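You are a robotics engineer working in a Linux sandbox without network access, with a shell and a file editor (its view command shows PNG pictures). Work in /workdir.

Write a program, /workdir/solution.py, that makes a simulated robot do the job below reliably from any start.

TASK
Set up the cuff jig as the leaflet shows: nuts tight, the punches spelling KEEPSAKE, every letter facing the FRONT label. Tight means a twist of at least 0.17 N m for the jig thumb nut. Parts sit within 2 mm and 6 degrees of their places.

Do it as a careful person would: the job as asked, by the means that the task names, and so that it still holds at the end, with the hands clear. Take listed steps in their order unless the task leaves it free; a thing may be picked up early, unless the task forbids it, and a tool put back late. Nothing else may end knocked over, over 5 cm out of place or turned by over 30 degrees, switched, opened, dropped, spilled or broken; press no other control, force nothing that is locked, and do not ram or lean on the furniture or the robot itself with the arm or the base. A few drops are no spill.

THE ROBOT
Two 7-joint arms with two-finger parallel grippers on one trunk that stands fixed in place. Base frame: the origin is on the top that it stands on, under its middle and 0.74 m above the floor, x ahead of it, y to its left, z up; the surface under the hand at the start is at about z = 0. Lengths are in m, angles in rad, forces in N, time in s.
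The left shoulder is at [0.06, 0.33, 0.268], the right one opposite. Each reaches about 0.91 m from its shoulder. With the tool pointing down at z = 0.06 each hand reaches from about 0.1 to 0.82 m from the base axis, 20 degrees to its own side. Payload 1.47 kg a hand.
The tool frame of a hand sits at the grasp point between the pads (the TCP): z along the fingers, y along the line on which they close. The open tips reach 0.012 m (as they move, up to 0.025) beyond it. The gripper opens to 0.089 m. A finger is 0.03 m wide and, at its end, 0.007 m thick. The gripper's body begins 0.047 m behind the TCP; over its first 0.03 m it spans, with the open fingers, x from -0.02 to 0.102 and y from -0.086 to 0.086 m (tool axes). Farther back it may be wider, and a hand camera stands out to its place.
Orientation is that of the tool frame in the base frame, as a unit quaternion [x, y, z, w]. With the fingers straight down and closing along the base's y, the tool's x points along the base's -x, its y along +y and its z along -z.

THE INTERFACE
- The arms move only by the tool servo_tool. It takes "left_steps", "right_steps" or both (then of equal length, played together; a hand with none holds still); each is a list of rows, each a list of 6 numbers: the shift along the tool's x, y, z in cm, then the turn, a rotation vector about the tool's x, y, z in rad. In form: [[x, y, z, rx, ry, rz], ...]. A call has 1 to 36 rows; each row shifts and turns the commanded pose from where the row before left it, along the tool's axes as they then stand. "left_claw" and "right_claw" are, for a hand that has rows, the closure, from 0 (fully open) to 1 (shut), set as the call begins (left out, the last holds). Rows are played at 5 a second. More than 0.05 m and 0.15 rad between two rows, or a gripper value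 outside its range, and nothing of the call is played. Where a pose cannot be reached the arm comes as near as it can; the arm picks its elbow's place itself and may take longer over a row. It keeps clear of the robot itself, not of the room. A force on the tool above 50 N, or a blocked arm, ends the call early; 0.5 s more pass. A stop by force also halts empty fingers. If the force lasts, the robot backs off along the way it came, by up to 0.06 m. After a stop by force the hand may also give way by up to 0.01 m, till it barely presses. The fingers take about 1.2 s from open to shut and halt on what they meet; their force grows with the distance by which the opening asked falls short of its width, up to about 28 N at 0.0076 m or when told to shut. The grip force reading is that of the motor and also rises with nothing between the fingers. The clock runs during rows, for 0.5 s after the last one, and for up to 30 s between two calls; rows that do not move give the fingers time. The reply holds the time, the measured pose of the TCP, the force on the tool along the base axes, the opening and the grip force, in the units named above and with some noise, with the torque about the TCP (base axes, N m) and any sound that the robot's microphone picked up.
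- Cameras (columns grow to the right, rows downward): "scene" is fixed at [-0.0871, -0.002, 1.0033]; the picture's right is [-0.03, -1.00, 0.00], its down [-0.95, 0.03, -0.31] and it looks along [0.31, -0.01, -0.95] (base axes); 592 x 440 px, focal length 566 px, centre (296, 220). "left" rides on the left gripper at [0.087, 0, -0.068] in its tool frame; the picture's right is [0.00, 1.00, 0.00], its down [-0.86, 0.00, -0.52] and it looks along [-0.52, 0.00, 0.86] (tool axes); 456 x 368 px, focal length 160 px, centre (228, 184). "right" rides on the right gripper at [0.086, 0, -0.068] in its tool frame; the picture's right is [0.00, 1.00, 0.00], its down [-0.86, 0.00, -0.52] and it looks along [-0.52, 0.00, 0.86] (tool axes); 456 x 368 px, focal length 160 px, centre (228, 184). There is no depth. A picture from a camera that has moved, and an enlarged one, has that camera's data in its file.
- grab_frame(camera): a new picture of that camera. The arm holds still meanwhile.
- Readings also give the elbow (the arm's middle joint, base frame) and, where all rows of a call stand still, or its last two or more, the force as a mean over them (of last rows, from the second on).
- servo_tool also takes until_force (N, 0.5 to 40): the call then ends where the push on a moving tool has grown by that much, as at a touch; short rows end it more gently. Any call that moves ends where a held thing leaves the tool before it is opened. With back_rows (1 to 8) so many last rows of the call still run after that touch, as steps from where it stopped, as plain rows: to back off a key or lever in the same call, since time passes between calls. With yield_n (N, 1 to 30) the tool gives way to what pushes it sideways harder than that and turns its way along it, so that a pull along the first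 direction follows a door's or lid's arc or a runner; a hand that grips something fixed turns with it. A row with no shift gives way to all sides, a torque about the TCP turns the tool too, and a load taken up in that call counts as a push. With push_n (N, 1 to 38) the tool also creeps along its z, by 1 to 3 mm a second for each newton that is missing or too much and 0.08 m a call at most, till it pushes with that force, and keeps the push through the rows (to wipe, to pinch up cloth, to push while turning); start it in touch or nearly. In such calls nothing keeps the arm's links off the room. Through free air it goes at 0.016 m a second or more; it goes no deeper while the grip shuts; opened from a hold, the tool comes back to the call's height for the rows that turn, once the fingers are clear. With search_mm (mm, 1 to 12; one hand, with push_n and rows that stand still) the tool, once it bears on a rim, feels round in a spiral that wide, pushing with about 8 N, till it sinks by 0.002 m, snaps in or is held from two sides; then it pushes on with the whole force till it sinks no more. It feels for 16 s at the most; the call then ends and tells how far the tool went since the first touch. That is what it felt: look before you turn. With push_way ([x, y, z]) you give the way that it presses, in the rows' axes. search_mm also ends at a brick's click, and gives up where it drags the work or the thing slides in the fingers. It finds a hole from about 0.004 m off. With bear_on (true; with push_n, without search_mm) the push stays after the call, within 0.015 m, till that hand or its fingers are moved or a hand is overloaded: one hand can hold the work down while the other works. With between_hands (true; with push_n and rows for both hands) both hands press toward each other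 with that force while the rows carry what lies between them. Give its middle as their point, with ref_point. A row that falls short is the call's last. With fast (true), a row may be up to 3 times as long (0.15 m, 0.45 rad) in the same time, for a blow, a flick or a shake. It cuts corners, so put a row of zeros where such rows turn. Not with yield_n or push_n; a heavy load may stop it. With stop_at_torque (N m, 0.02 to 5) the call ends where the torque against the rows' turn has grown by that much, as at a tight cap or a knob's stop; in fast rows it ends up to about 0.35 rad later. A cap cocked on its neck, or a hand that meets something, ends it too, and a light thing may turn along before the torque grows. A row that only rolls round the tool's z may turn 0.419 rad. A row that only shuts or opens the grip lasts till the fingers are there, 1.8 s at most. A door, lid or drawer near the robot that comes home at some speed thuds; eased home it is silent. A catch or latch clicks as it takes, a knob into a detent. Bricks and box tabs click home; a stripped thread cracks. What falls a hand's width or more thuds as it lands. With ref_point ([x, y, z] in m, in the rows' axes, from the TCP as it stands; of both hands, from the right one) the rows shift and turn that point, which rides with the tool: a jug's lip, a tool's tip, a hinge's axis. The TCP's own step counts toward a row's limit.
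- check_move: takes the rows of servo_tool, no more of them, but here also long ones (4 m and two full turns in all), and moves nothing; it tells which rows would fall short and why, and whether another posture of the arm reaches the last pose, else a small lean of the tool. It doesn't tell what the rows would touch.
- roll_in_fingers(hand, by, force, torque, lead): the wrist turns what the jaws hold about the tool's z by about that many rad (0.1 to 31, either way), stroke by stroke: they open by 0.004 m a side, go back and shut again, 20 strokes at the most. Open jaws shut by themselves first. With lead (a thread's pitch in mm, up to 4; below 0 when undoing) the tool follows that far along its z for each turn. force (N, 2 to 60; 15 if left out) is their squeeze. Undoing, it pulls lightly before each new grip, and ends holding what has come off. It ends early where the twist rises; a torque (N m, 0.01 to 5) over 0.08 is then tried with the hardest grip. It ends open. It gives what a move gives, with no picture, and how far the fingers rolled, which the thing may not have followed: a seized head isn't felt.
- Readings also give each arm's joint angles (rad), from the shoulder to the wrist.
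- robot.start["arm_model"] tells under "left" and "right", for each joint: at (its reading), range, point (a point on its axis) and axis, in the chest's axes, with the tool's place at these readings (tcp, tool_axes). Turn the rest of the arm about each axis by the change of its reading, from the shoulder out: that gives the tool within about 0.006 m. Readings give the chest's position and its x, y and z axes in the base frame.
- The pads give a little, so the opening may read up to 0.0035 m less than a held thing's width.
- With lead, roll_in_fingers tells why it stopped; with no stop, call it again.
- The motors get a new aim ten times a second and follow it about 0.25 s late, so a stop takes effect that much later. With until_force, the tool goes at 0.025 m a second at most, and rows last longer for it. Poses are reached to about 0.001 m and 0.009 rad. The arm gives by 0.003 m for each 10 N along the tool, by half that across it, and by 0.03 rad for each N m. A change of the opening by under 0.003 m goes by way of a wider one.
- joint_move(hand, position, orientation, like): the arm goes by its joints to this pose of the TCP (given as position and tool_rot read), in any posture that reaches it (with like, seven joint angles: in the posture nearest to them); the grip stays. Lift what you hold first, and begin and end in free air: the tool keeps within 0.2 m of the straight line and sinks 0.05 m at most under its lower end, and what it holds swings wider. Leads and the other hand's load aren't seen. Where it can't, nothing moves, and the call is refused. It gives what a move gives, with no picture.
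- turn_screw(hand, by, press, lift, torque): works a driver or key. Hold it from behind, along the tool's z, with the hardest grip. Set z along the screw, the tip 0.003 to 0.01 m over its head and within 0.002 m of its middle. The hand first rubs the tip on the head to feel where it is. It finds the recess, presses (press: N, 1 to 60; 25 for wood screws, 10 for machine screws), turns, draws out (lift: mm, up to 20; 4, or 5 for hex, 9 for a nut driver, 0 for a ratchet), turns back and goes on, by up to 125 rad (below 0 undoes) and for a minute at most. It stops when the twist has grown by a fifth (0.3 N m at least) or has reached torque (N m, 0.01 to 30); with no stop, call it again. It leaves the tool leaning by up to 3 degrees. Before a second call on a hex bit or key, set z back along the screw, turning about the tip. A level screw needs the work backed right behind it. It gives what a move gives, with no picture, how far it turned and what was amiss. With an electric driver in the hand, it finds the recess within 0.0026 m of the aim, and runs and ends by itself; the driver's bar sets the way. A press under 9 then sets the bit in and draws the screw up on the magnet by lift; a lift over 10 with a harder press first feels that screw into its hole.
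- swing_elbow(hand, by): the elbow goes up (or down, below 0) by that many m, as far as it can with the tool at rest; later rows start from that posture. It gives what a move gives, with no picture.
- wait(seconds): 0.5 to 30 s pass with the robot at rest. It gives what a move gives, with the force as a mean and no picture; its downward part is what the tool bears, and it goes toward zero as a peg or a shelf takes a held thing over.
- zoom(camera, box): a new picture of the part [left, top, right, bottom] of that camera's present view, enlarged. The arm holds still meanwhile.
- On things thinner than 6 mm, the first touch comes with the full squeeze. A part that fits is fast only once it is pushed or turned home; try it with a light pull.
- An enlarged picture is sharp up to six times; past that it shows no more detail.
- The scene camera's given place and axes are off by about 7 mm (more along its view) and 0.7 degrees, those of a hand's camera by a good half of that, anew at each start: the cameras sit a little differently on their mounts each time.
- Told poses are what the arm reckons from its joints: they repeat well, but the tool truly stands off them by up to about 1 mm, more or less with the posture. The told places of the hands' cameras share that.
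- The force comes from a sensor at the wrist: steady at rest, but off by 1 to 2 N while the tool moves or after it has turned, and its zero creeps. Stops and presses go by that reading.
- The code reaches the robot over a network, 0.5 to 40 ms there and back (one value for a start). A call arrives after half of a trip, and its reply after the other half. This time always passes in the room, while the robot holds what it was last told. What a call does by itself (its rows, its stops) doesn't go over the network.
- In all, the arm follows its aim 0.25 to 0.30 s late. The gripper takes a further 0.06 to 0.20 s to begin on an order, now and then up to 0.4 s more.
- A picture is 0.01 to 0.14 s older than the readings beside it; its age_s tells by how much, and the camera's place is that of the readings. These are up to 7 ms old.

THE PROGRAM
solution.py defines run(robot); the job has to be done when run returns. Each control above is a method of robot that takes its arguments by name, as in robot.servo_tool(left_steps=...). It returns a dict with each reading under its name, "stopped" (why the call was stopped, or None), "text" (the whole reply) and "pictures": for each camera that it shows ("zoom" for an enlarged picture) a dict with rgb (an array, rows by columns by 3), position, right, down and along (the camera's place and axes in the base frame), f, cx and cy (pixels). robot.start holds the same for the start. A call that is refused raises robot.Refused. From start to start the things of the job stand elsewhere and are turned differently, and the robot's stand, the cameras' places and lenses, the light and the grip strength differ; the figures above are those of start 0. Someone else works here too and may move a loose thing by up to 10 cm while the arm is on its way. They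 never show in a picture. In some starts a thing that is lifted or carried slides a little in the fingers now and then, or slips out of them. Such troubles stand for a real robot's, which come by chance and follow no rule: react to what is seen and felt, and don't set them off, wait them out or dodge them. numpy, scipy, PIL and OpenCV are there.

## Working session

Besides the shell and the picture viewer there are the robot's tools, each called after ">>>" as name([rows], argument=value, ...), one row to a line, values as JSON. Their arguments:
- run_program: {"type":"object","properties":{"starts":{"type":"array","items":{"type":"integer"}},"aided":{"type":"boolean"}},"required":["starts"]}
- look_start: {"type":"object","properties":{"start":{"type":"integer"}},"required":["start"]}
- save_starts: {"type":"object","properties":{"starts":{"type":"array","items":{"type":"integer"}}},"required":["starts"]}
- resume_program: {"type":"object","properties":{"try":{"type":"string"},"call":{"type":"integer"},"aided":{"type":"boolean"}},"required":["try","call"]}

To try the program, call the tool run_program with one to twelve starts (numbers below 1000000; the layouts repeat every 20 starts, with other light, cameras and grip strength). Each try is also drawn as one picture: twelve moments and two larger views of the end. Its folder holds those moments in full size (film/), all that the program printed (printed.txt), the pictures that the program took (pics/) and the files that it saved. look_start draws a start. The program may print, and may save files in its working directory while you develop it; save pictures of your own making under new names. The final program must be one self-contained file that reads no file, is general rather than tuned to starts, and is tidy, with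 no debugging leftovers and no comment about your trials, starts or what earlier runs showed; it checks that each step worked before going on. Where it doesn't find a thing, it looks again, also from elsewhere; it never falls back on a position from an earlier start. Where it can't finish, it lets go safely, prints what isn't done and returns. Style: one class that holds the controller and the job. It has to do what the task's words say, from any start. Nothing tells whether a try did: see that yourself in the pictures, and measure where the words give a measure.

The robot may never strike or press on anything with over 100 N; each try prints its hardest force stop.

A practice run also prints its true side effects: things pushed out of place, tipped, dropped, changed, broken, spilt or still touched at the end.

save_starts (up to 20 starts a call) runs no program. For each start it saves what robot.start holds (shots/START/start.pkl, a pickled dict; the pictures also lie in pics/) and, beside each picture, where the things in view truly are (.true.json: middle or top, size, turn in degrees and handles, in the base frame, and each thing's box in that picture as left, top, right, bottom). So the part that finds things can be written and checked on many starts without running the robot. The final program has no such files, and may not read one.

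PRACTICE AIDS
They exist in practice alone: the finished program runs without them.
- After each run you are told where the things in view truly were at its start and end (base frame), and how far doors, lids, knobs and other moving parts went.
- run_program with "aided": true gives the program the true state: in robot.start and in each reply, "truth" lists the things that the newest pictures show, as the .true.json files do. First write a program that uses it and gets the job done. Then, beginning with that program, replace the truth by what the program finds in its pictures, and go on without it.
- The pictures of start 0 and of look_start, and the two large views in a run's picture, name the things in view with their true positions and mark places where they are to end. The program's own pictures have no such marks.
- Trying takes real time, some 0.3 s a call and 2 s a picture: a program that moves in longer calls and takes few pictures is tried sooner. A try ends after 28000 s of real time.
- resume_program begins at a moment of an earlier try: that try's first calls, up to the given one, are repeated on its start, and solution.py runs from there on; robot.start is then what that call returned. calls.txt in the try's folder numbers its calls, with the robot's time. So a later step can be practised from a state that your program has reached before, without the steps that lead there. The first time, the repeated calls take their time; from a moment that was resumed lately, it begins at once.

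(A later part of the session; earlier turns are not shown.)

```bash
cd /workdir && cat src/a_geo.py src/b_vis.py
```

```text
"""Set up the cuff jig: blank, guide bar, two tight thumb nuts, punches that spell KEEPSAKE.

Lengths are in mm, turns in degrees, poses are 4x4 matrices in the base frame.  Things are
found by matching the edges of their shapes in pictures of the working hand's camera.
"""
from functools import cache
from itertools import chain, combinations, islice, product
from types import SimpleNamespace as Record

import cv2
import numpy as np
from numpy.linalg import inv, norm
from scipy.optimize import least_squares
from scipy.spatial.transform import Rotation

WORD = "KEEPSAKE"
TWIST = 0.25  # N m, safely over the 0.17 N m that counts as tight
UP = np.array([0.0, 0.0, 1.0])
SIDES = (-1, 1)


# ---------------------------------------------------------------- poses

def frame(shift=(0, 0, 0), turn=(0, 0, 0)):
    """Pose, or stack of poses, from a shift and a rotation vector."""
    shift, turn = np.broadcast_arrays(np.asarray(shift, float), np.radians(turn))
    pose = np.tile(np.eye(4), shift.shape[:-1] + (1, 1))
    axes = Rotation.from_rotvec(turn.reshape(-1, 3).copy()).as_matrix()
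    pose[..., :3, :3] = axes.reshape(shift.shape + (3,))
    pose[..., :3, 3] = shift
    return pose


def yawed(degrees):
    return frame(turn=np.multiply.outer(degrees, UP))


def raised(pose, height):
    return frame(UP * height) @ pose


def placed(pose, points):
    """Points (n x 3) given in a pose's frame, for one pose or a stack."""
    return np.asarray(points, float) @ pose[..., :3, :3].swapaxes(-1, -2) + pose[..., None, :3, 3]


def turn_of(pose):
    return Rotation.from_matrix(pose[..., :3, :3]).as_rotvec(degrees=True)


def apart(a, b):
    """Distance and angle between two poses."""
    return norm(a[..., :3, 3] - b[..., :3, 3], axis=-1), norm(turn_of(inv(a) @ b), axis=-1)


def unit(vectors):
    return vectors / (norm(vectors, axis=-1, keepdims=True) + 1e-12)


def along(start, end):
    """Frame at start with its x towards end and its y level."""
    pose = frame(start)
    x = unit(np.subtract(end, start))
    y = unit(np.cross(UP + [0, 1e-6, 0], x))
    pose[..., :3, :3] = np.stack([x, y, np.cross(x, y)], -1)
    return pose


def downward(position, yaw, pitch=0):
    """Tool pose with the fingers down; a positive pitch turns the camera more downward."""
    return frame(position, UP * yaw) @ frame(turn=[0, 180 + pitch, 0])


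# ---------------------------------------------------------------- shapes

def line(a, b, step=3.0):
    """Samples (point, direction) of a straight edge."""
    a, b = np.array(a, float), np.array(b, float)
    count = int(np.clip(norm(b - a) / step, 3, 24))
    share = (np.arange(count)[:, None] + 1) / (count + 1)
    return np.c_[a + share * (b - a), np.tile(unit(b - a), (count, 1))]


def loop(corners, step=3.0):
    return np.vstack([line(a, b, step) for a, b in zip(corners, np.roll(corners, 1, 0))])


def square(x, half_x, half_y, z):
    return np.array([[x + i * half_x, j * half_y, z] for i, j in ((-1, -1), (1, -1), (1, 1), (-1, 1))])


def circle(x, radius, z):
    angle = np.linspace(0, 2 * np.pi, int(8 + 2 * radius), endpoint=False)
    cos, sin, zero = np.cos(angle), np.sin(angle), 0 * angle
    return np.c_[x + radius * cos, radius * sin, z + zero, -sin, cos, zero]


def corners_of(box):
    return np.array(list(product(*box)))


def edges_of(box):
    return [(a, b) for a, b in combinations(corners_of(box), 2) if np.sum(a != b) == 1]


def skin(box, step=3.0):
    """Points all over the faces of a box."""
    axes = [np.linspace(low, high, int((high - low) / step) + 2) for low, high in box]
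    grid = np.stack(np.meshgrid(*axes), -1).reshape(-1, 3)
    return grid[(grid[..., None] == np.array(box)).any((1, 2))]


def as_boxes(rows):
    return np.sort(np.array(rows, float).reshape(-1, 3, 2))


def make_shape(colour, boxes=(), rounds=(), marks=(), step=3.0):
    """A solid of boxes (x0, x1, y0, y1, z0, z1) and upright cylinders (x, radius, z0, z1)."""
    boxes = as_boxes(boxes)
    edges = [line(a, b, step) for box in boxes for a, b in edges_of(box)]
    edges += [circle(x, radius, z) for x, radius, *ends in rounds for z in ends]
    points = [skin(box) for box in boxes]
    points += [circle(x, radius, z)[:, :3] for x, radius, *ends in rounds for z in np.linspace(*ends, 8)]
    points = np.vstack(points + [mark[:, :3] for mark in marks])
    return Record(colour=colour, boxes=boxes, rounds=rounds, edges=np.vstack(edges + list(marks)),
                  points=points, bounds=np.c_[points.min(0), points.max(0)])


# The jig's x runs along the word, its y away from the FRONT label, its z up from its foot.
STUDS = (-92, 92)
SLOTS = 14 * (np.arange(len(WORD)) - 3.5)
RACK_STANDS = frame(list(product((-51, -17, 17, 51), (-30, 30), [39])))
JIG = make_shape(
    "steel",
    [(-107.6, 107.6, -29.5, 29.5, 0, 17.5), (-76, 76, -6.7, 6.7, 17.4, 27)]
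    + [(76 * s, 81 * s, -12.5, 12.5, 17.4, 31) for s in SIDES]
    + [(64 * s, 76 * s, 8.75 * t, 12.5 * t, 17.4, 31) for s in SIDES for t in SIDES],
    [(x, 10, 17.5, 33.5) for x in STUDS] + [(x, 3, 33.5, 66) for x in STUDS],
    [circle(x, 2, 67) for x in STUDS])
RACK = make_shape("wood", [(-74.2, 74.2, -53.2, 53.2, 0, 22)])
BLANK = make_shape("copper", [(-75, 75, -8, 8, -1, 1)])
BAR = make_shape(
    "blue", [(-106, 106, -13, 13, -10, 10)],
    marks=[circle(x, 3.7, 10 * s) for x in STUDS for s in SIDES]
    + [loop(square(x, 5.35, 5.35, 10 * s)) for x in SLOTS for s in SIDES])
CHAMFERS = make_shape("blue", marks=[loop(square(x, 6.6, 6.6, 10)) for x in SLOTS])
NUT = make_shape("brass", rounds=[(0, 12, -2, 7), (0, 7, -7, -2)],
                 marks=[circle(0, 3, 7 * s) for s in SIDES])
PUNCH = make_shape(
    "dark", [(-4.9, 4.9, -4.9, 4.9, -26.8, 35)], step=2.0,
    marks=[loop(square(0, 3.3, 3.3, -35))]
    + [line(a, b) for a, b in zip(square(0, 3.3, 3.3, -35), square(0, 4.9, 4.9, -26.8))])


def fingertip(opening):
    """How far the finger tips reach beyond the TCP."""
    return np.sqrt(55 ** 2 - (opening / 2 - 8.935) ** 2) - 30.04


def hand_boxes(opening):
    """The hand in its tool frame: finger plates, their backs, links, body and, last, the camera."""
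    half, tip = opening / 2, fingertip(opening)
    return as_boxes(
        [(-16, 16, s * half, s * (half + 7), tip - 60, tip) for s in SIDES]
        + [(-11, 11, s * half, s * (half + 14.5), tip - 60, tip - 7) for s in SIDES]
        + [(-16, 16, s * half, s * max(half + 42, 64), -60, tip - 45) for s in SIDES]
        + [(-40, 42, -72, 72, -140, -46), (-48, 48, -48, 48, -260, -140), (30, 120, -25, 25, -160, -52)])


def finger_shape(opening):
    """Edges of the finger plates that the hand's own camera sees."""
    ends = [((15, 1.5, -1.6), (15, 7, -1.6), 0.7), ((15, 7.55, -2), (15, 7.7, -16), 1.5),
            ((-14, 0.35, -1), (14, 0.35, -1), 2), ((-14, 0, -1), (-14, -0.5, -30), 2)]
    corner = np.array([0, opening / 2, fingertip(opening)])
    edges = [line((corner + a) * [1, s, 1], (corner + b) * [1, s, 1], step) for a, b, step in ends for s in SIDES]
    return make_shape("dark", marks=edges)


# The camera's nominal place in the tool frame; its axes are right, down and along the view.
MOUNT = frame([86.6, 0, -67.4], [0, -31.165, 0]) @ yawed(90)


def blocked(points, eye, boxes, rounds=(), slack=0.2):
    """Which points are hidden from the eye by the solids, each shrunk by the slack."""
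    ray = eye - points
    ray = np.where(abs(ray) < 1e-9, 1e-9, ray)
    hidden = np.zeros(len(points), bool)
    for box in boxes:
        a, b = (box[:, 0] + slack - points) / ray, (box[:, 1] - slack - points) / ray
        hidden |= np.minimum(a, b).max(1).clip(0) < np.maximum(a, b).min(1).clip(max=1)
    for x, radius, low, high in rounds:
        offset, length = points[:, :2] - [x, 0], (ray[:, :2] ** 2).sum(1)
        middle = -(offset * ray[:, :2]).sum(1) / length
        spread = np.sqrt((middle ** 2 - ((offset ** 2).sum(1) - (radius - slack) ** 2) / length).clip(0))
        a, b = (low + slack - points[:, 2]) / ray[:, 2], (high - slack - points[:, 2]) / ray[:, 2]
        enter = np.maximum(middle - spread, np.minimum(a, b)).clip(0)
        hidden |= enter < np.minimum(middle + spread, np.maximum(a, b))
    return hidden


def screened(points, eye, scene):
    """Which points are hidden from the eye by any (shape, pose) of the scene."""
    hidden = np.zeros(len(points), bool)
    for shape, pose in scene:
        local = placed(inv(pose), np.vstack([points, eye]))
        hidden |= blocked(local[:-1], local[-1], shape.boxes, shape.rounds)
    return hidden


def distance_to(boxes, points):
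    """Distance of points (... x 3) from the nearest box; negative inside."""
    result = np.full(points.shape[:-1], np.inf)
    for box in boxes:
        beyond = abs(points - box.mean(1)) - np.ptp(box, axis=1) / 2
        result = np.minimum(result, beyond.max(-1))
    return result


# ---------------------------------------------------------------- pictures

DIRECTIONS = 12


def make_shot(picture, tool, mount, opening, grey):
    """A picture with its camera's pose, the log of its balanced colours and the hand's outline."""
    rgb = cv2.GaussianBlur(np.float32(picture["rgb"] / grey), (0, 0), 0.8)
    shot = Record(rgb=rgb, log=np.log(rgb + 12), tool=tool, camera=tool @ mount, opening=opening,
                  f=picture["f"], centre=np.array([picture["cx"], picture["cy"]]) - 0.5, maps={})
    clear = np.zeros(rgb.shape[:2], np.uint8)
    clear[3:-3, 3:-3] = 1
    for box in hand_boxes(opening)[:7]:
        outline = project(shot, placed(tool, corners_of(box + [[-1, 1], [0, 0], [0, 1]])))
        cv2.fillConvexPoly(clear, cv2.convexHull(np.int32(outline.clip(-9999, 9999))), 0)
    shot.clear = clear
    return shot


def project(shot, points):
    seen = (points - shot.camera[:3, 3]) @ shot.camera[:3, :3]
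    return shot.f * seen[..., :2] / seen[..., 2:].clip(5) + shot.centre


def rays(shot, pixels):
    flat = (pixels - shot.centre) / shot.f
    return unit(np.concatenate([flat, np.ones_like(flat[..., :1])], -1) @ shot.camera[:3, :3].T)


def on_level(shot, pixels, height):
    eye, ray = shot.camera[:3, 3], rays(shot, pixels)
    return eye + ray * (height - eye[2]) / ray[..., 2:].clip(max=-0.05)


def cell(shot, pixels):
    """Row and column indices; what lies outside the picture gets its border."""
    rows, columns = shot.clear.shape
    index = np.rint(pixels).clip(0, [columns - 1, rows - 1]).astype(int)
    return index[..., 1], index[..., 0]


def sample(image, pixels):
    return cv2.remap(image, np.float32(pixels), None, cv2.INTER_LINEAR, borderMode=cv2.BORDER_REPLICATE)


def in_sight(shot, points, scene):
    """Which points are in the picture and hidden neither by the hand nor by a (shape, pose)."""
    return (shot.clear[cell(shot, project(shot, points))] > 0) & ~screened(points, shot.camera[:3, 3], scene)


def ramp(value, low, high):
    return ((value - low) / (high - low)).clip(0, 1)


def colour_map(shot, colour):
    """How well each pixel suits a material, from 0 to 1."""
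    if colour not in shot.maps:
        red, green, blue = np.moveaxis(shot.log, -1, 0)
        warm, yellow = red - green, green - blue
        if colour == "dark":
            size = int(26 * shot.f / shot.camera[2, 3]) | 1
            disc = cv2.getStructuringElement(cv2.MORPH_RECT, (size, size))
            fit = ramp(cv2.morphologyEx(red.copy(), cv2.MORPH_BLACKHAT, disc), 0.1, 0.4) * ramp(warm, -0.3, -0.2)
        else:
            fit = {"steel": ramp(abs(red - blue), 0.45, 0.3),
                   "wood": ramp(yellow, 0.15, 0.3) * ramp(warm, 0.45, 0.35),
                   "blue": ramp(warm, -0.15, -0.35),
                   "brass": ramp(yellow - warm, 0.3, 0.5) * ramp(warm, -0.2, -0.1),
                   "copper": np.maximum(ramp(warm - yellow / 2, 0.04, 0.14) * ramp(yellow, -0.05, 0.05),
                                        0.7 * ramp(shot.rgb[..., 0], 190, 220))}[colour]
        shot.maps[colour] = fit * shot.clear
    return shot.maps[colour]


def edge_map(shot):
    """For each direction, how near each pixel is to an edge that runs that way."""
    if "edges" not in shot.maps:
        smooth = cv2.GaussianBlur(shot.log, (0, 0), 0.7) * 1000
        dx, dy = (cv2.Sobel(smooth, -1, i, 1 - i, scale=1 / 8) for i in (1, 0))
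        size = np.hypot(dx, dy)
        floor = max(16, 2.5 * np.median(size.max(2)))
        edge = cv2.Canny(np.int16(dx), np.int16(dy), floor, 2 * floor, L2gradient=True) > 0
        angle = np.arctan2((2 * dx * dy).sum(2), (dx * dx - dy * dy).sum(2)) / 2 + np.pi / 2
        layers = []
        for way in np.arange(DIRECTIONS) * np.pi / DIRECTIONS:
            match = edge & (abs(np.sin(angle - way)) < 0.28)
            layers.append(cv2.distanceTransform(np.uint8(~match), cv2.DIST_L2, 3))
        shot.maps["edges"] = 1 / (1 + (np.array(layers) / max(2, 0.8 * shot.f / shot.camera[2, 3])) ** 2)
    return shot.maps["edges"]


def outline_of(shape):
    """Few edge samples of a shape's main body, each with the normals of its two faces."""
    rows = []
    for a, b in edges_of(shape.boxes[0]) if len(shape.boxes) else []:
        normals = [axis * np.sign(a - shape.boxes[0].mean(1)) for axis in np.eye(3)[a == b]]
        if norm(b - a) > 5:
            rows += [np.r_[row, *normals] for row in line(a, b, np.sqrt(norm(b - a)) * 1.3)]
    for x, radius, low, high in shape.rounds if shape is NUT else []:
        for z, side in ((low, -1), (high, 1)):
            rows += [np.r_[row, UP * side, row[4], -row[3], 0] for row in circle(x, radius, z)[::2]]
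    return np.array(rows)


def tint(shape, poses, shots):
    """Colour fit along the middle of a shape, less that on its worse side, for a stack of poses."""
    size = np.ptp(shape.bounds, axis=1)
    middle = shape.boxes[0].mean(1) if len(shape.boxes) else np.zeros(3)
    core = placed(poses, middle + np.outer(np.linspace(-0.4, 0.4, 7), np.diag(size)[size.argmax()]))
    fit, count = 0, 1
    for shot in shots:
        aside = unit(np.cross(core[:, -1] - core[:, 0], core[:, 3] - shot.camera[:3, 3])) * (0.7 * size[1] + 3)
        where = cell(shot, project(shot, core + np.multiply.outer([0, -1, 1], aside[:, None])))
        fit = fit + colour_map(shot, shape.colour)[where].sum(-1)
        count = count + shot.clear[where].sum(-1)
    inside, *beside = fit / count
    return inside if shape is JIG else (inside - 0.5 * np.max(beside, 0)).clip(0)


def coppery(pose, shot):
    """The share of a blank at this pose that shows copper's own colour rather than glare."""
    red, green, blue = shot.log[cell(shot, project(shot, placed(pose, line([-75, 0, 1], [75, 0, 1])[:, :3])))].T
    return np.mean((red - green - (green - blue) / 2 > 0.07) & (green - blue > 0.1))


def rate(shape, poses, shots):
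    """Rough agreement of a stack of poses with the pictures, from 0 to 1."""
    rows = outline_of(shape)
    fit, count = 0, 0
    for shot in shots:
        seen = inv(shot.camera) @ poses
        points = placed(seen, rows[:, :3])
        way, first, second = (rows[:, i:i + 3] @ seen[:, :3, :3].swapaxes(1, 2) for i in (3, 6, 9))
        first, second = (first * points).sum(-1) < 0, (second * points).sum(-1) < 0
        weight = (first ^ second) + 0.4 * (first & second)
        flat = points[..., :2] / points[..., 2:].clip(5)
        way = way[..., :2] - flat * way[..., 2:]
        layer = np.rint(np.arctan2(way[..., 1], way[..., 0]) / np.pi * DIRECTIONS).astype(int) % DIRECTIONS
        where = cell(shot, flat * shot.f + shot.centre)
        fit = fit + (weight * np.where(shot.clear[where], edge_map(shot)[(layer, *where)], 0.35)).sum(1)
        count = count + weight.sum(1)
    return fit / count * (0.5 + 0.5 * tint(shape, poses, shots))


def segments(shot, colour):
    """End pixels of the straight edges that border on a material."""
    found = [np.zeros((0, 2, 2))]
    for channel in (0, 2):
        image = np.uint8(ramp(shot.log[..., channel], 2.8, 5.6) * 255)
        lines = cv2.createLineSegmentDetector(quant=1.0).detect(image)[0]
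        if lines is not None:
            found.append(lines.reshape(-1, 2, 2))
    ends = np.concatenate(found)
    near = cv2.dilate(colour_map(shot, colour), np.ones((7, 7)))
    ends = ends[near[cell(shot, ends.mean(1))] > 0.4]
    return ends[np.argsort(-norm(ends[:, 1] - ends[:, 0], axis=1))[:120]]


def edge_guesses(shape, shots, floor):
    """Poses that put a long edge of a boxy shape on a straight edge in the pictures."""
    size = np.ptp(shape.boxes[0], axis=1)
    found = [(shot, segments(shot, shape.colour)) for shot in shots]
    lines = [on_level(shot, ends, floor + size.min()) for shot, ends in found]
    for (one, ends), (other, others) in combinations(found, 2):
        eye, ray, sight = one.camera[:3, 3], rays(one, ends), rays(other, others)
        normal = unit(np.cross(sight[:, 0], sight[:, 1]))
        depth = (normal @ (other.camera[:3, 3] - eye))[:, None, None] / (np.einsum("jk,iek->jie", normal, ray) + 1e-9)
        points = eye + depth[..., None] * ray
        miss = norm(project(other, points.mean(2)) - others.mean(1)[:, None], axis=-1)
        lines.append(points[miss < 0.4 * norm(others[:, 1] - others[:, 0], axis=1)[:, None]])
    lines = np.concatenate(lines)
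    share = norm(lines[:, 1] - lines[:, 0], axis=1) / size.max()
    sound = (share > 0.3) & (share < 1.2) & (abs(lines[..., 2] - floor - 55) < 70).all(1)
    lines = lines[sound][np.argsort(abs(share[sound] - 1))[:250]]
    lines = np.concatenate([lines, lines[:, ::-1]])
    if not len(lines):
        return np.zeros((0, 4, 4))
    rails = [edge for edge in edges_of(shape.boxes[0]) if norm(edge[1] - edge[0]) > size.max() - 1]
    rails = np.array([rails[0], rails[0][::-1]] if shape is PUNCH else rails)
    rolls = range(0, 360, 15) if size[1] < 1.5 * size.min() else (-20, 0, 20) if shape is BLANK else [0]
    rolls = frame(turn=np.outer(rolls, [1, 0, 0]))
    mates = (rolls[:, None] @ inv(along(rails[:, 0], rails[:, 1]))).reshape(-1, 4, 4)
    return (along(lines[:, 0], lines[:, 1])[:, None] @ mates).reshape(-1, 4, 4)


def blob_guesses(shape, shots, floor):
    """Poses of a small round shape, at any lean and height, behind each patch of its colour."""
    leans = [lean * np.array([np.cos(a), np.sin(a), 0]) for lean in (45, 90, 135) for a in np.arange(12) * np.pi / 6]
    turns, places = frame(turn=leans + [[0, 0, 0], [180, 0, 0]]), [np.zeros((0, 3))]
    for shot in shots:
        patches = np.uint8(colour_map(shot, shape.colour) > 0.5)
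        _, _, stats, middles = cv2.connectedComponentsWithStats(patches)
        area = stats[1:, cv2.CC_STAT_AREA] * (shot.camera[2, 3] / shot.f) ** 2
        for height in range(0, 80, 7) if len(shots) > 1 else [9]:
            places.append(on_level(shot, middles[1:][(area > 80) & (area < 1800)], floor + height))
    return (frame(np.vstack(places))[:, None] @ turns).reshape(-1, 4, 4)


def distinct(poses, scores, count, distance, angle):
    """Indices of the best poses that differ from each other."""
    order, kept = np.argsort(-scores), []
    while len(order) and len(kept) < count:
        kept.append(order[0])
        shift, turn = apart(poses[order[0]], poses[order])
        order = order[(shift > distance) | (turn > angle)]
    return kept


def nudged(poses, steps, axes):
    """Poses shifted, and turned about their own origins, by steps given in the axes."""
    moved = frame(turn=steps[..., 3:] @ axes.T) @ poses
    moved[..., :3, 3] = poses[..., :3, 3] + steps[..., :3] @ axes.T
    return moved


def climb(shape, poses, shots, spread, axes=np.eye(3), tries=40, rounds=5):
    """Improve each pose by ever smaller random steps; returns poses and their scores."""
    random, rows = np.random.default_rng(0), np.arange(len(poses))
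    for scale in 0.65 ** np.arange(rounds):
        steps = random.normal(size=(len(poses), tries, 6)) * spread * scale
        steps *= random.random(steps.shape) < 0.6
        steps[:, 0] = 0
        tried = nudged(poses[:, None], steps, axes)
        scores = rate(shape, tried.reshape(-1, 4, 4), shots).reshape(-1, tries)
        poses = tried[rows, scores.argmax(1)]
    return poses, scores.max(1)


def measure(shot, shape, pose, reach, scene=()):
    """Look across each visible edge of a shape, about reach mm far, for the edge in the picture."""
    eye = shot.camera[:3, 3]
    rows, own_eye = [shape.edges], placed(inv(pose), [eye])[0]
    for x, radius, low, high in shape.rounds:
        towards = own_eye[:2] - [x, 0]
        for side in SIDES:
            angle = np.arctan2(towards[1], towards[0]) + side * np.arccos(min(radius / norm(towards), 1))
            foot = [x + radius * np.cos(angle), radius * np.sin(angle)]
            rows.append(line(foot + [low], foot + [high]))
    rows = np.vstack(rows)
    points, way = placed(pose, rows[:, :3]), rows[:, 3:] @ pose[:3, :3].T
    visible = in_sight(shot, points, [(shape, pose), *scene])
    visible &= norm(np.cross(unit(points - eye), way), axis=1) > 0.25
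    points, way = points[visible], way[visible]
    if not len(points):
        return Record(points=points, normals=points, offsets=np.zeros(0), found=np.zeros(0, bool))
    pixels = project(shot, points)
    run = unit(project(shot, points + 0.1 * way) - pixels)
    across = run[:, ::-1] * [-1, 1]
    size = (points - eye) @ shot.camera[:3, 2] / shot.f
    width = max(reach / np.median(size), 1.5)
    steps = np.arange(-int(2.5 * width) - 2, int(2.5 * width) + 3)
    comb = pixels[:, None] + across[:, None] * steps[:, None]
    profile = np.mean([sample(shot.rgb, comb + k * run[:, None]) for k in range(-2, 3)], 0)
    slope, steps = norm(profile[:, 2:] - profile[:, :-2], axis=2), steps[2:-2]
    left, here, right = slope[:, :-2], slope[:, 1:-1], slope[:, 2:]
    peak = (here >= left) & (here > right) & (here > 4 + 0.04 * profile[:, 2:-2].mean(2))
    best = np.arange(len(points)), (peak * np.sqrt(here) * np.exp(-0.5 * (steps / width) ** 2)).argmax(1)
    fine = 0.5 * (left - right)[best] / (left - 2 * here + right)[best].clip(max=-1e-6)
    normals = np.c_[across, -(across * (pixels - shot.centre)).sum(1) / shot.f] @ shot.camera[:3, :3].T
    return Record(points=points, normals=normals, offsets=(steps[best[1]] + fine.clip(-1, 1)) * size, found=peak[best])


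def leverage(edges, origin, axes):
    """How a small shift and turn about the origin moves each measured edge."""
    return np.c_[edges.normals @ axes, np.radians(np.cross(edges.points - origin, edges.normals)) @ axes]


def robust_step(slopes, offsets, reach, leeway, so_far):
    """Least squares that discounts stray edges and keeps the total step near its leeway."""
    step, stiffness = np.zeros(len(so_far)), (max(reach, 0.6) / np.asarray(leeway, float)) ** 2
    for scale in np.geomspace(1, 0.35, 8) * reach:
        weight = 1 / (1 + ((offsets - slopes @ step) / scale) ** 2)
        step = np.linalg.solve(slopes.T @ (slopes * weight[:, None]) + np.diag(stiffness),
                               slopes.T @ (weight * offsets) - stiffness * so_far)
    return step


def fit(members, pose, shots, leeway=(9, 9, 9, 9, 9, 9), axes=np.eye(3), scene=(), reach=2.0):
    """Fit a rigid group of (shape, pose in the group); returns its pose and the share of edges met."""
    total = np.zeros(6)
    for reach in np.geomspace(reach, 0.4, 6):
        group = [(shape, pose @ place) for shape, place in members]
        edges = [measure(shot, *member, reach, [*group, *scene]) for shot in shots for member in group]
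        found = np.concatenate([e.found for e in edges])
        slopes = np.vstack([leverage(e, pose[:3, 3], axes) for e in edges])[found]
        offsets = np.concatenate([e.offsets for e in edges])[found]
        step = robust_step(slopes, offsets, reach, leeway, total)
        pose, total = nudged(pose, step, axes), total + step
    return pose, np.sum(abs(offsets - slopes @ step) < 0.5) / max(len(found), 25)


def detect(shape, shots, floor, allowed=None, count=12):
    """The likeliest rough poses of a shape anywhere in the pictures, best first, with scores."""
    poses = (blob_guesses if shape is NUT else edge_guesses)(shape, shots, floor)
    tints = tint(shape, poses, shots)
    poses = poses[np.argsort(-tints)[:min(12000, np.sum(tints > 0.25))]]
    poses = poses[allowed(poses)] if allowed and len(poses) else poses
    if not len(poses):
        return poses, np.zeros(0)
    scores = np.concatenate([rate(shape, poses[i:i + 2000], shots) for i in range(0, len(poses), 2000)])
    turn = np.degrees(3 / np.ptp(shape.bounds))
    spread = np.array([2, 2, 2, turn, turn, turn]) * ([1, 1, 0.5, 0, 0, 1] if len(shots) == 1 else 1)
    poses, scores = climb(shape, poses[distinct(poses, scores, 40, 3, 20)], shots, spread)
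    scores = scores * allowed(poses) if allowed else scores
    best = [i for i in distinct(poses, scores, count, 3, 20) if scores[i] > 0.2]
    return poses[best], scores[best]


def fit_mount(shots, guesses, scene=()):
    """The camera's true place on the hand and the jig's pose, from views of the jig and the fingers."""
    corners = corners_of(JIG.boxes[0])
    wanted = [project(shot, placed(guess, corners)) for shot, guess in zip(shots, guesses)]

    def adopt(x):
        mount = nudged(MOUNT, x[:6], np.eye(3))
        for shot in shots:
            shot.camera = shot.tool @ mount
        return mount, nudged(guesses[0], x[6:], np.eye(3))

    def misses(x):
        points = placed(adopt(x)[1], corners)
        return np.r_[np.ravel([project(shot, points) for shot in shots]) - np.ravel(wanted), x / leeway]

    leeway = np.array([4, 4, 4, 0.7, 0.7, 0.7, 20, 20, 20, 0.15, 0.15, 5])
    total = least_squares(misses, np.zeros(12)).x
    for reach in np.geomspace(2, 0.4, 10):
        (mount, jig), slopes, offsets = adopt(total), [], []
        for shot in shots:
            on_jig = measure(shot, JIG, jig, reach, [(shape, jig @ place) for shape, place in scene])
            whole = Record(**{**vars(shot), "clear": np.pad(np.ones_like(shot.clear)[3:-3, 3:-3], 3)})
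            on_hand = measure(whole, finger_shape(shot.opening), shot.tool, 1.5 * reach)
            for edges, moves in ((on_jig, 1), (on_hand, 0)):
                slopes.append(np.c_[-leverage(edges, shot.camera[:3, 3], shot.tool[:3, :3]),
                                    moves * leverage(edges, jig[:3, 3], np.eye(3))][edges.found])
                offsets.append(edges.offsets[edges.found])
        total += robust_step(np.vstack(slopes), np.concatenate(offsets), reach, leeway, total)
    return adopt(total)


def patch(shot, pose, half_x, half_y):
    """Brightness of a flat piece of surface seen square on, at 4 pixels a mm."""
    x, y = np.meshgrid(np.arange(-half_x, half_x + 0.1, 0.25), np.arange(half_y, -half_y - 0.1, -0.25))
    return sample(shot.rgb, project(shot, placed(pose, np.dstack([x, y, 0 * x])))).mean(2)


def chamfer_evidence(pose, shots):
    """Above zero if close pictures show the slots' chamfers on the +z side of a bar, below if on its -z."""
    evidence = 0
    for shot, side in product(shots, SIDES):
        face = pose @ frame(turn=[90 - 90 * side, 0, 0])
        offset = shot.camera[:3, 3] - face[:3, 3]
        if unit(offset) @ face[:3, 2] > 0.42 and norm(offset) < 0.35 * shot.f:
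            edges = measure(shot, CHAMFERS, face, 0.3)
            evidence += side * np.sum((edges.found & (abs(edges.offsets) < 0.5)) - 0.5)
    return evidence


def glyph(strokes):
    image = np.zeros((35, 35), np.uint8)
    lines = [np.int32((np.reshape(stroke, (-1, 2)) * [4, -4] + 17) * 16) for stroke in strokes]
    return cv2.GaussianBlur(np.float32(cv2.polylines(image, lines, False, 255, 4, cv2.LINE_AA, 4)), (0, 0), 1.5)


GLYPHS = {
    "K": glyph([(-2, -2.8, -2, 2.8), (2, 2.8, -1.2, 0, 2.3, -2.8)]),
    "E": glyph([(1.9, 2.75, -1.6, 2.75, -1.6, -2.75, 1.9, -2.75), (-1.6, 0.1, 1.6, 0.1)]),
    "P": glyph([(-1.7, -2.8, -1.7, 2.75, 1, 2.75, 2.1, 1.9, 2.1, 0.6, 1, -0.3, -1.7, -0.3)]),
    "S": glyph([(1.6, 2.5, 0, 2.9, -1.5, 2.3, -1.7, 1, 0, 0.1, 1.8, -0.9, 1.6, -2.3, 0, -2.9, -1.8, -2.4)]),
    "A": glyph([(-2.5, -2.8, 0, 2.8, 2.5, -2.8), (-1.7, -1.5, 1.7, -1.5)])}
LETTER_FACES = frame([[0, 0, 35], [0, -5, 26.3]], [[0, 0, 0], [90, 0, 0]])


def read_punch(pose, shots, scene=()):
    """(match, letter, pose): the pose is turned so that the punch's lettered side is its -y."""
    readings = []
    for turned in pose @ yawed(np.arange(4) * 90):
        match, weight = np.zeros(len(GLYPHS)), 0.02
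        for shot, face in product(shots, turned @ LETTER_FACES):
            eye, corners = shot.camera[:3, 3], placed(face, square(0, 3, 3, 0))
            facing = unit(eye - face[:3, 3]) @ face[:3, 2]
            if facing > 0.2 and in_sight(shot, corners, scene).all():
                seen = patch(shot, face, 5.25, 5.25)
                found = [cv2.matchTemplate(seen, g, cv2.TM_CCOEFF_NORMED).max() for g in GLYPHS.values()]
                match += facing * np.array(found) * ramp(seen[6:-6, 6:-6].std(), 1.5, 4)
                weight += facing
        readings += [(value / weight, letter, turned) for letter, value in zip(GLYPHS, match)]
    return max(readings, key=lambda reading: reading[0])
```

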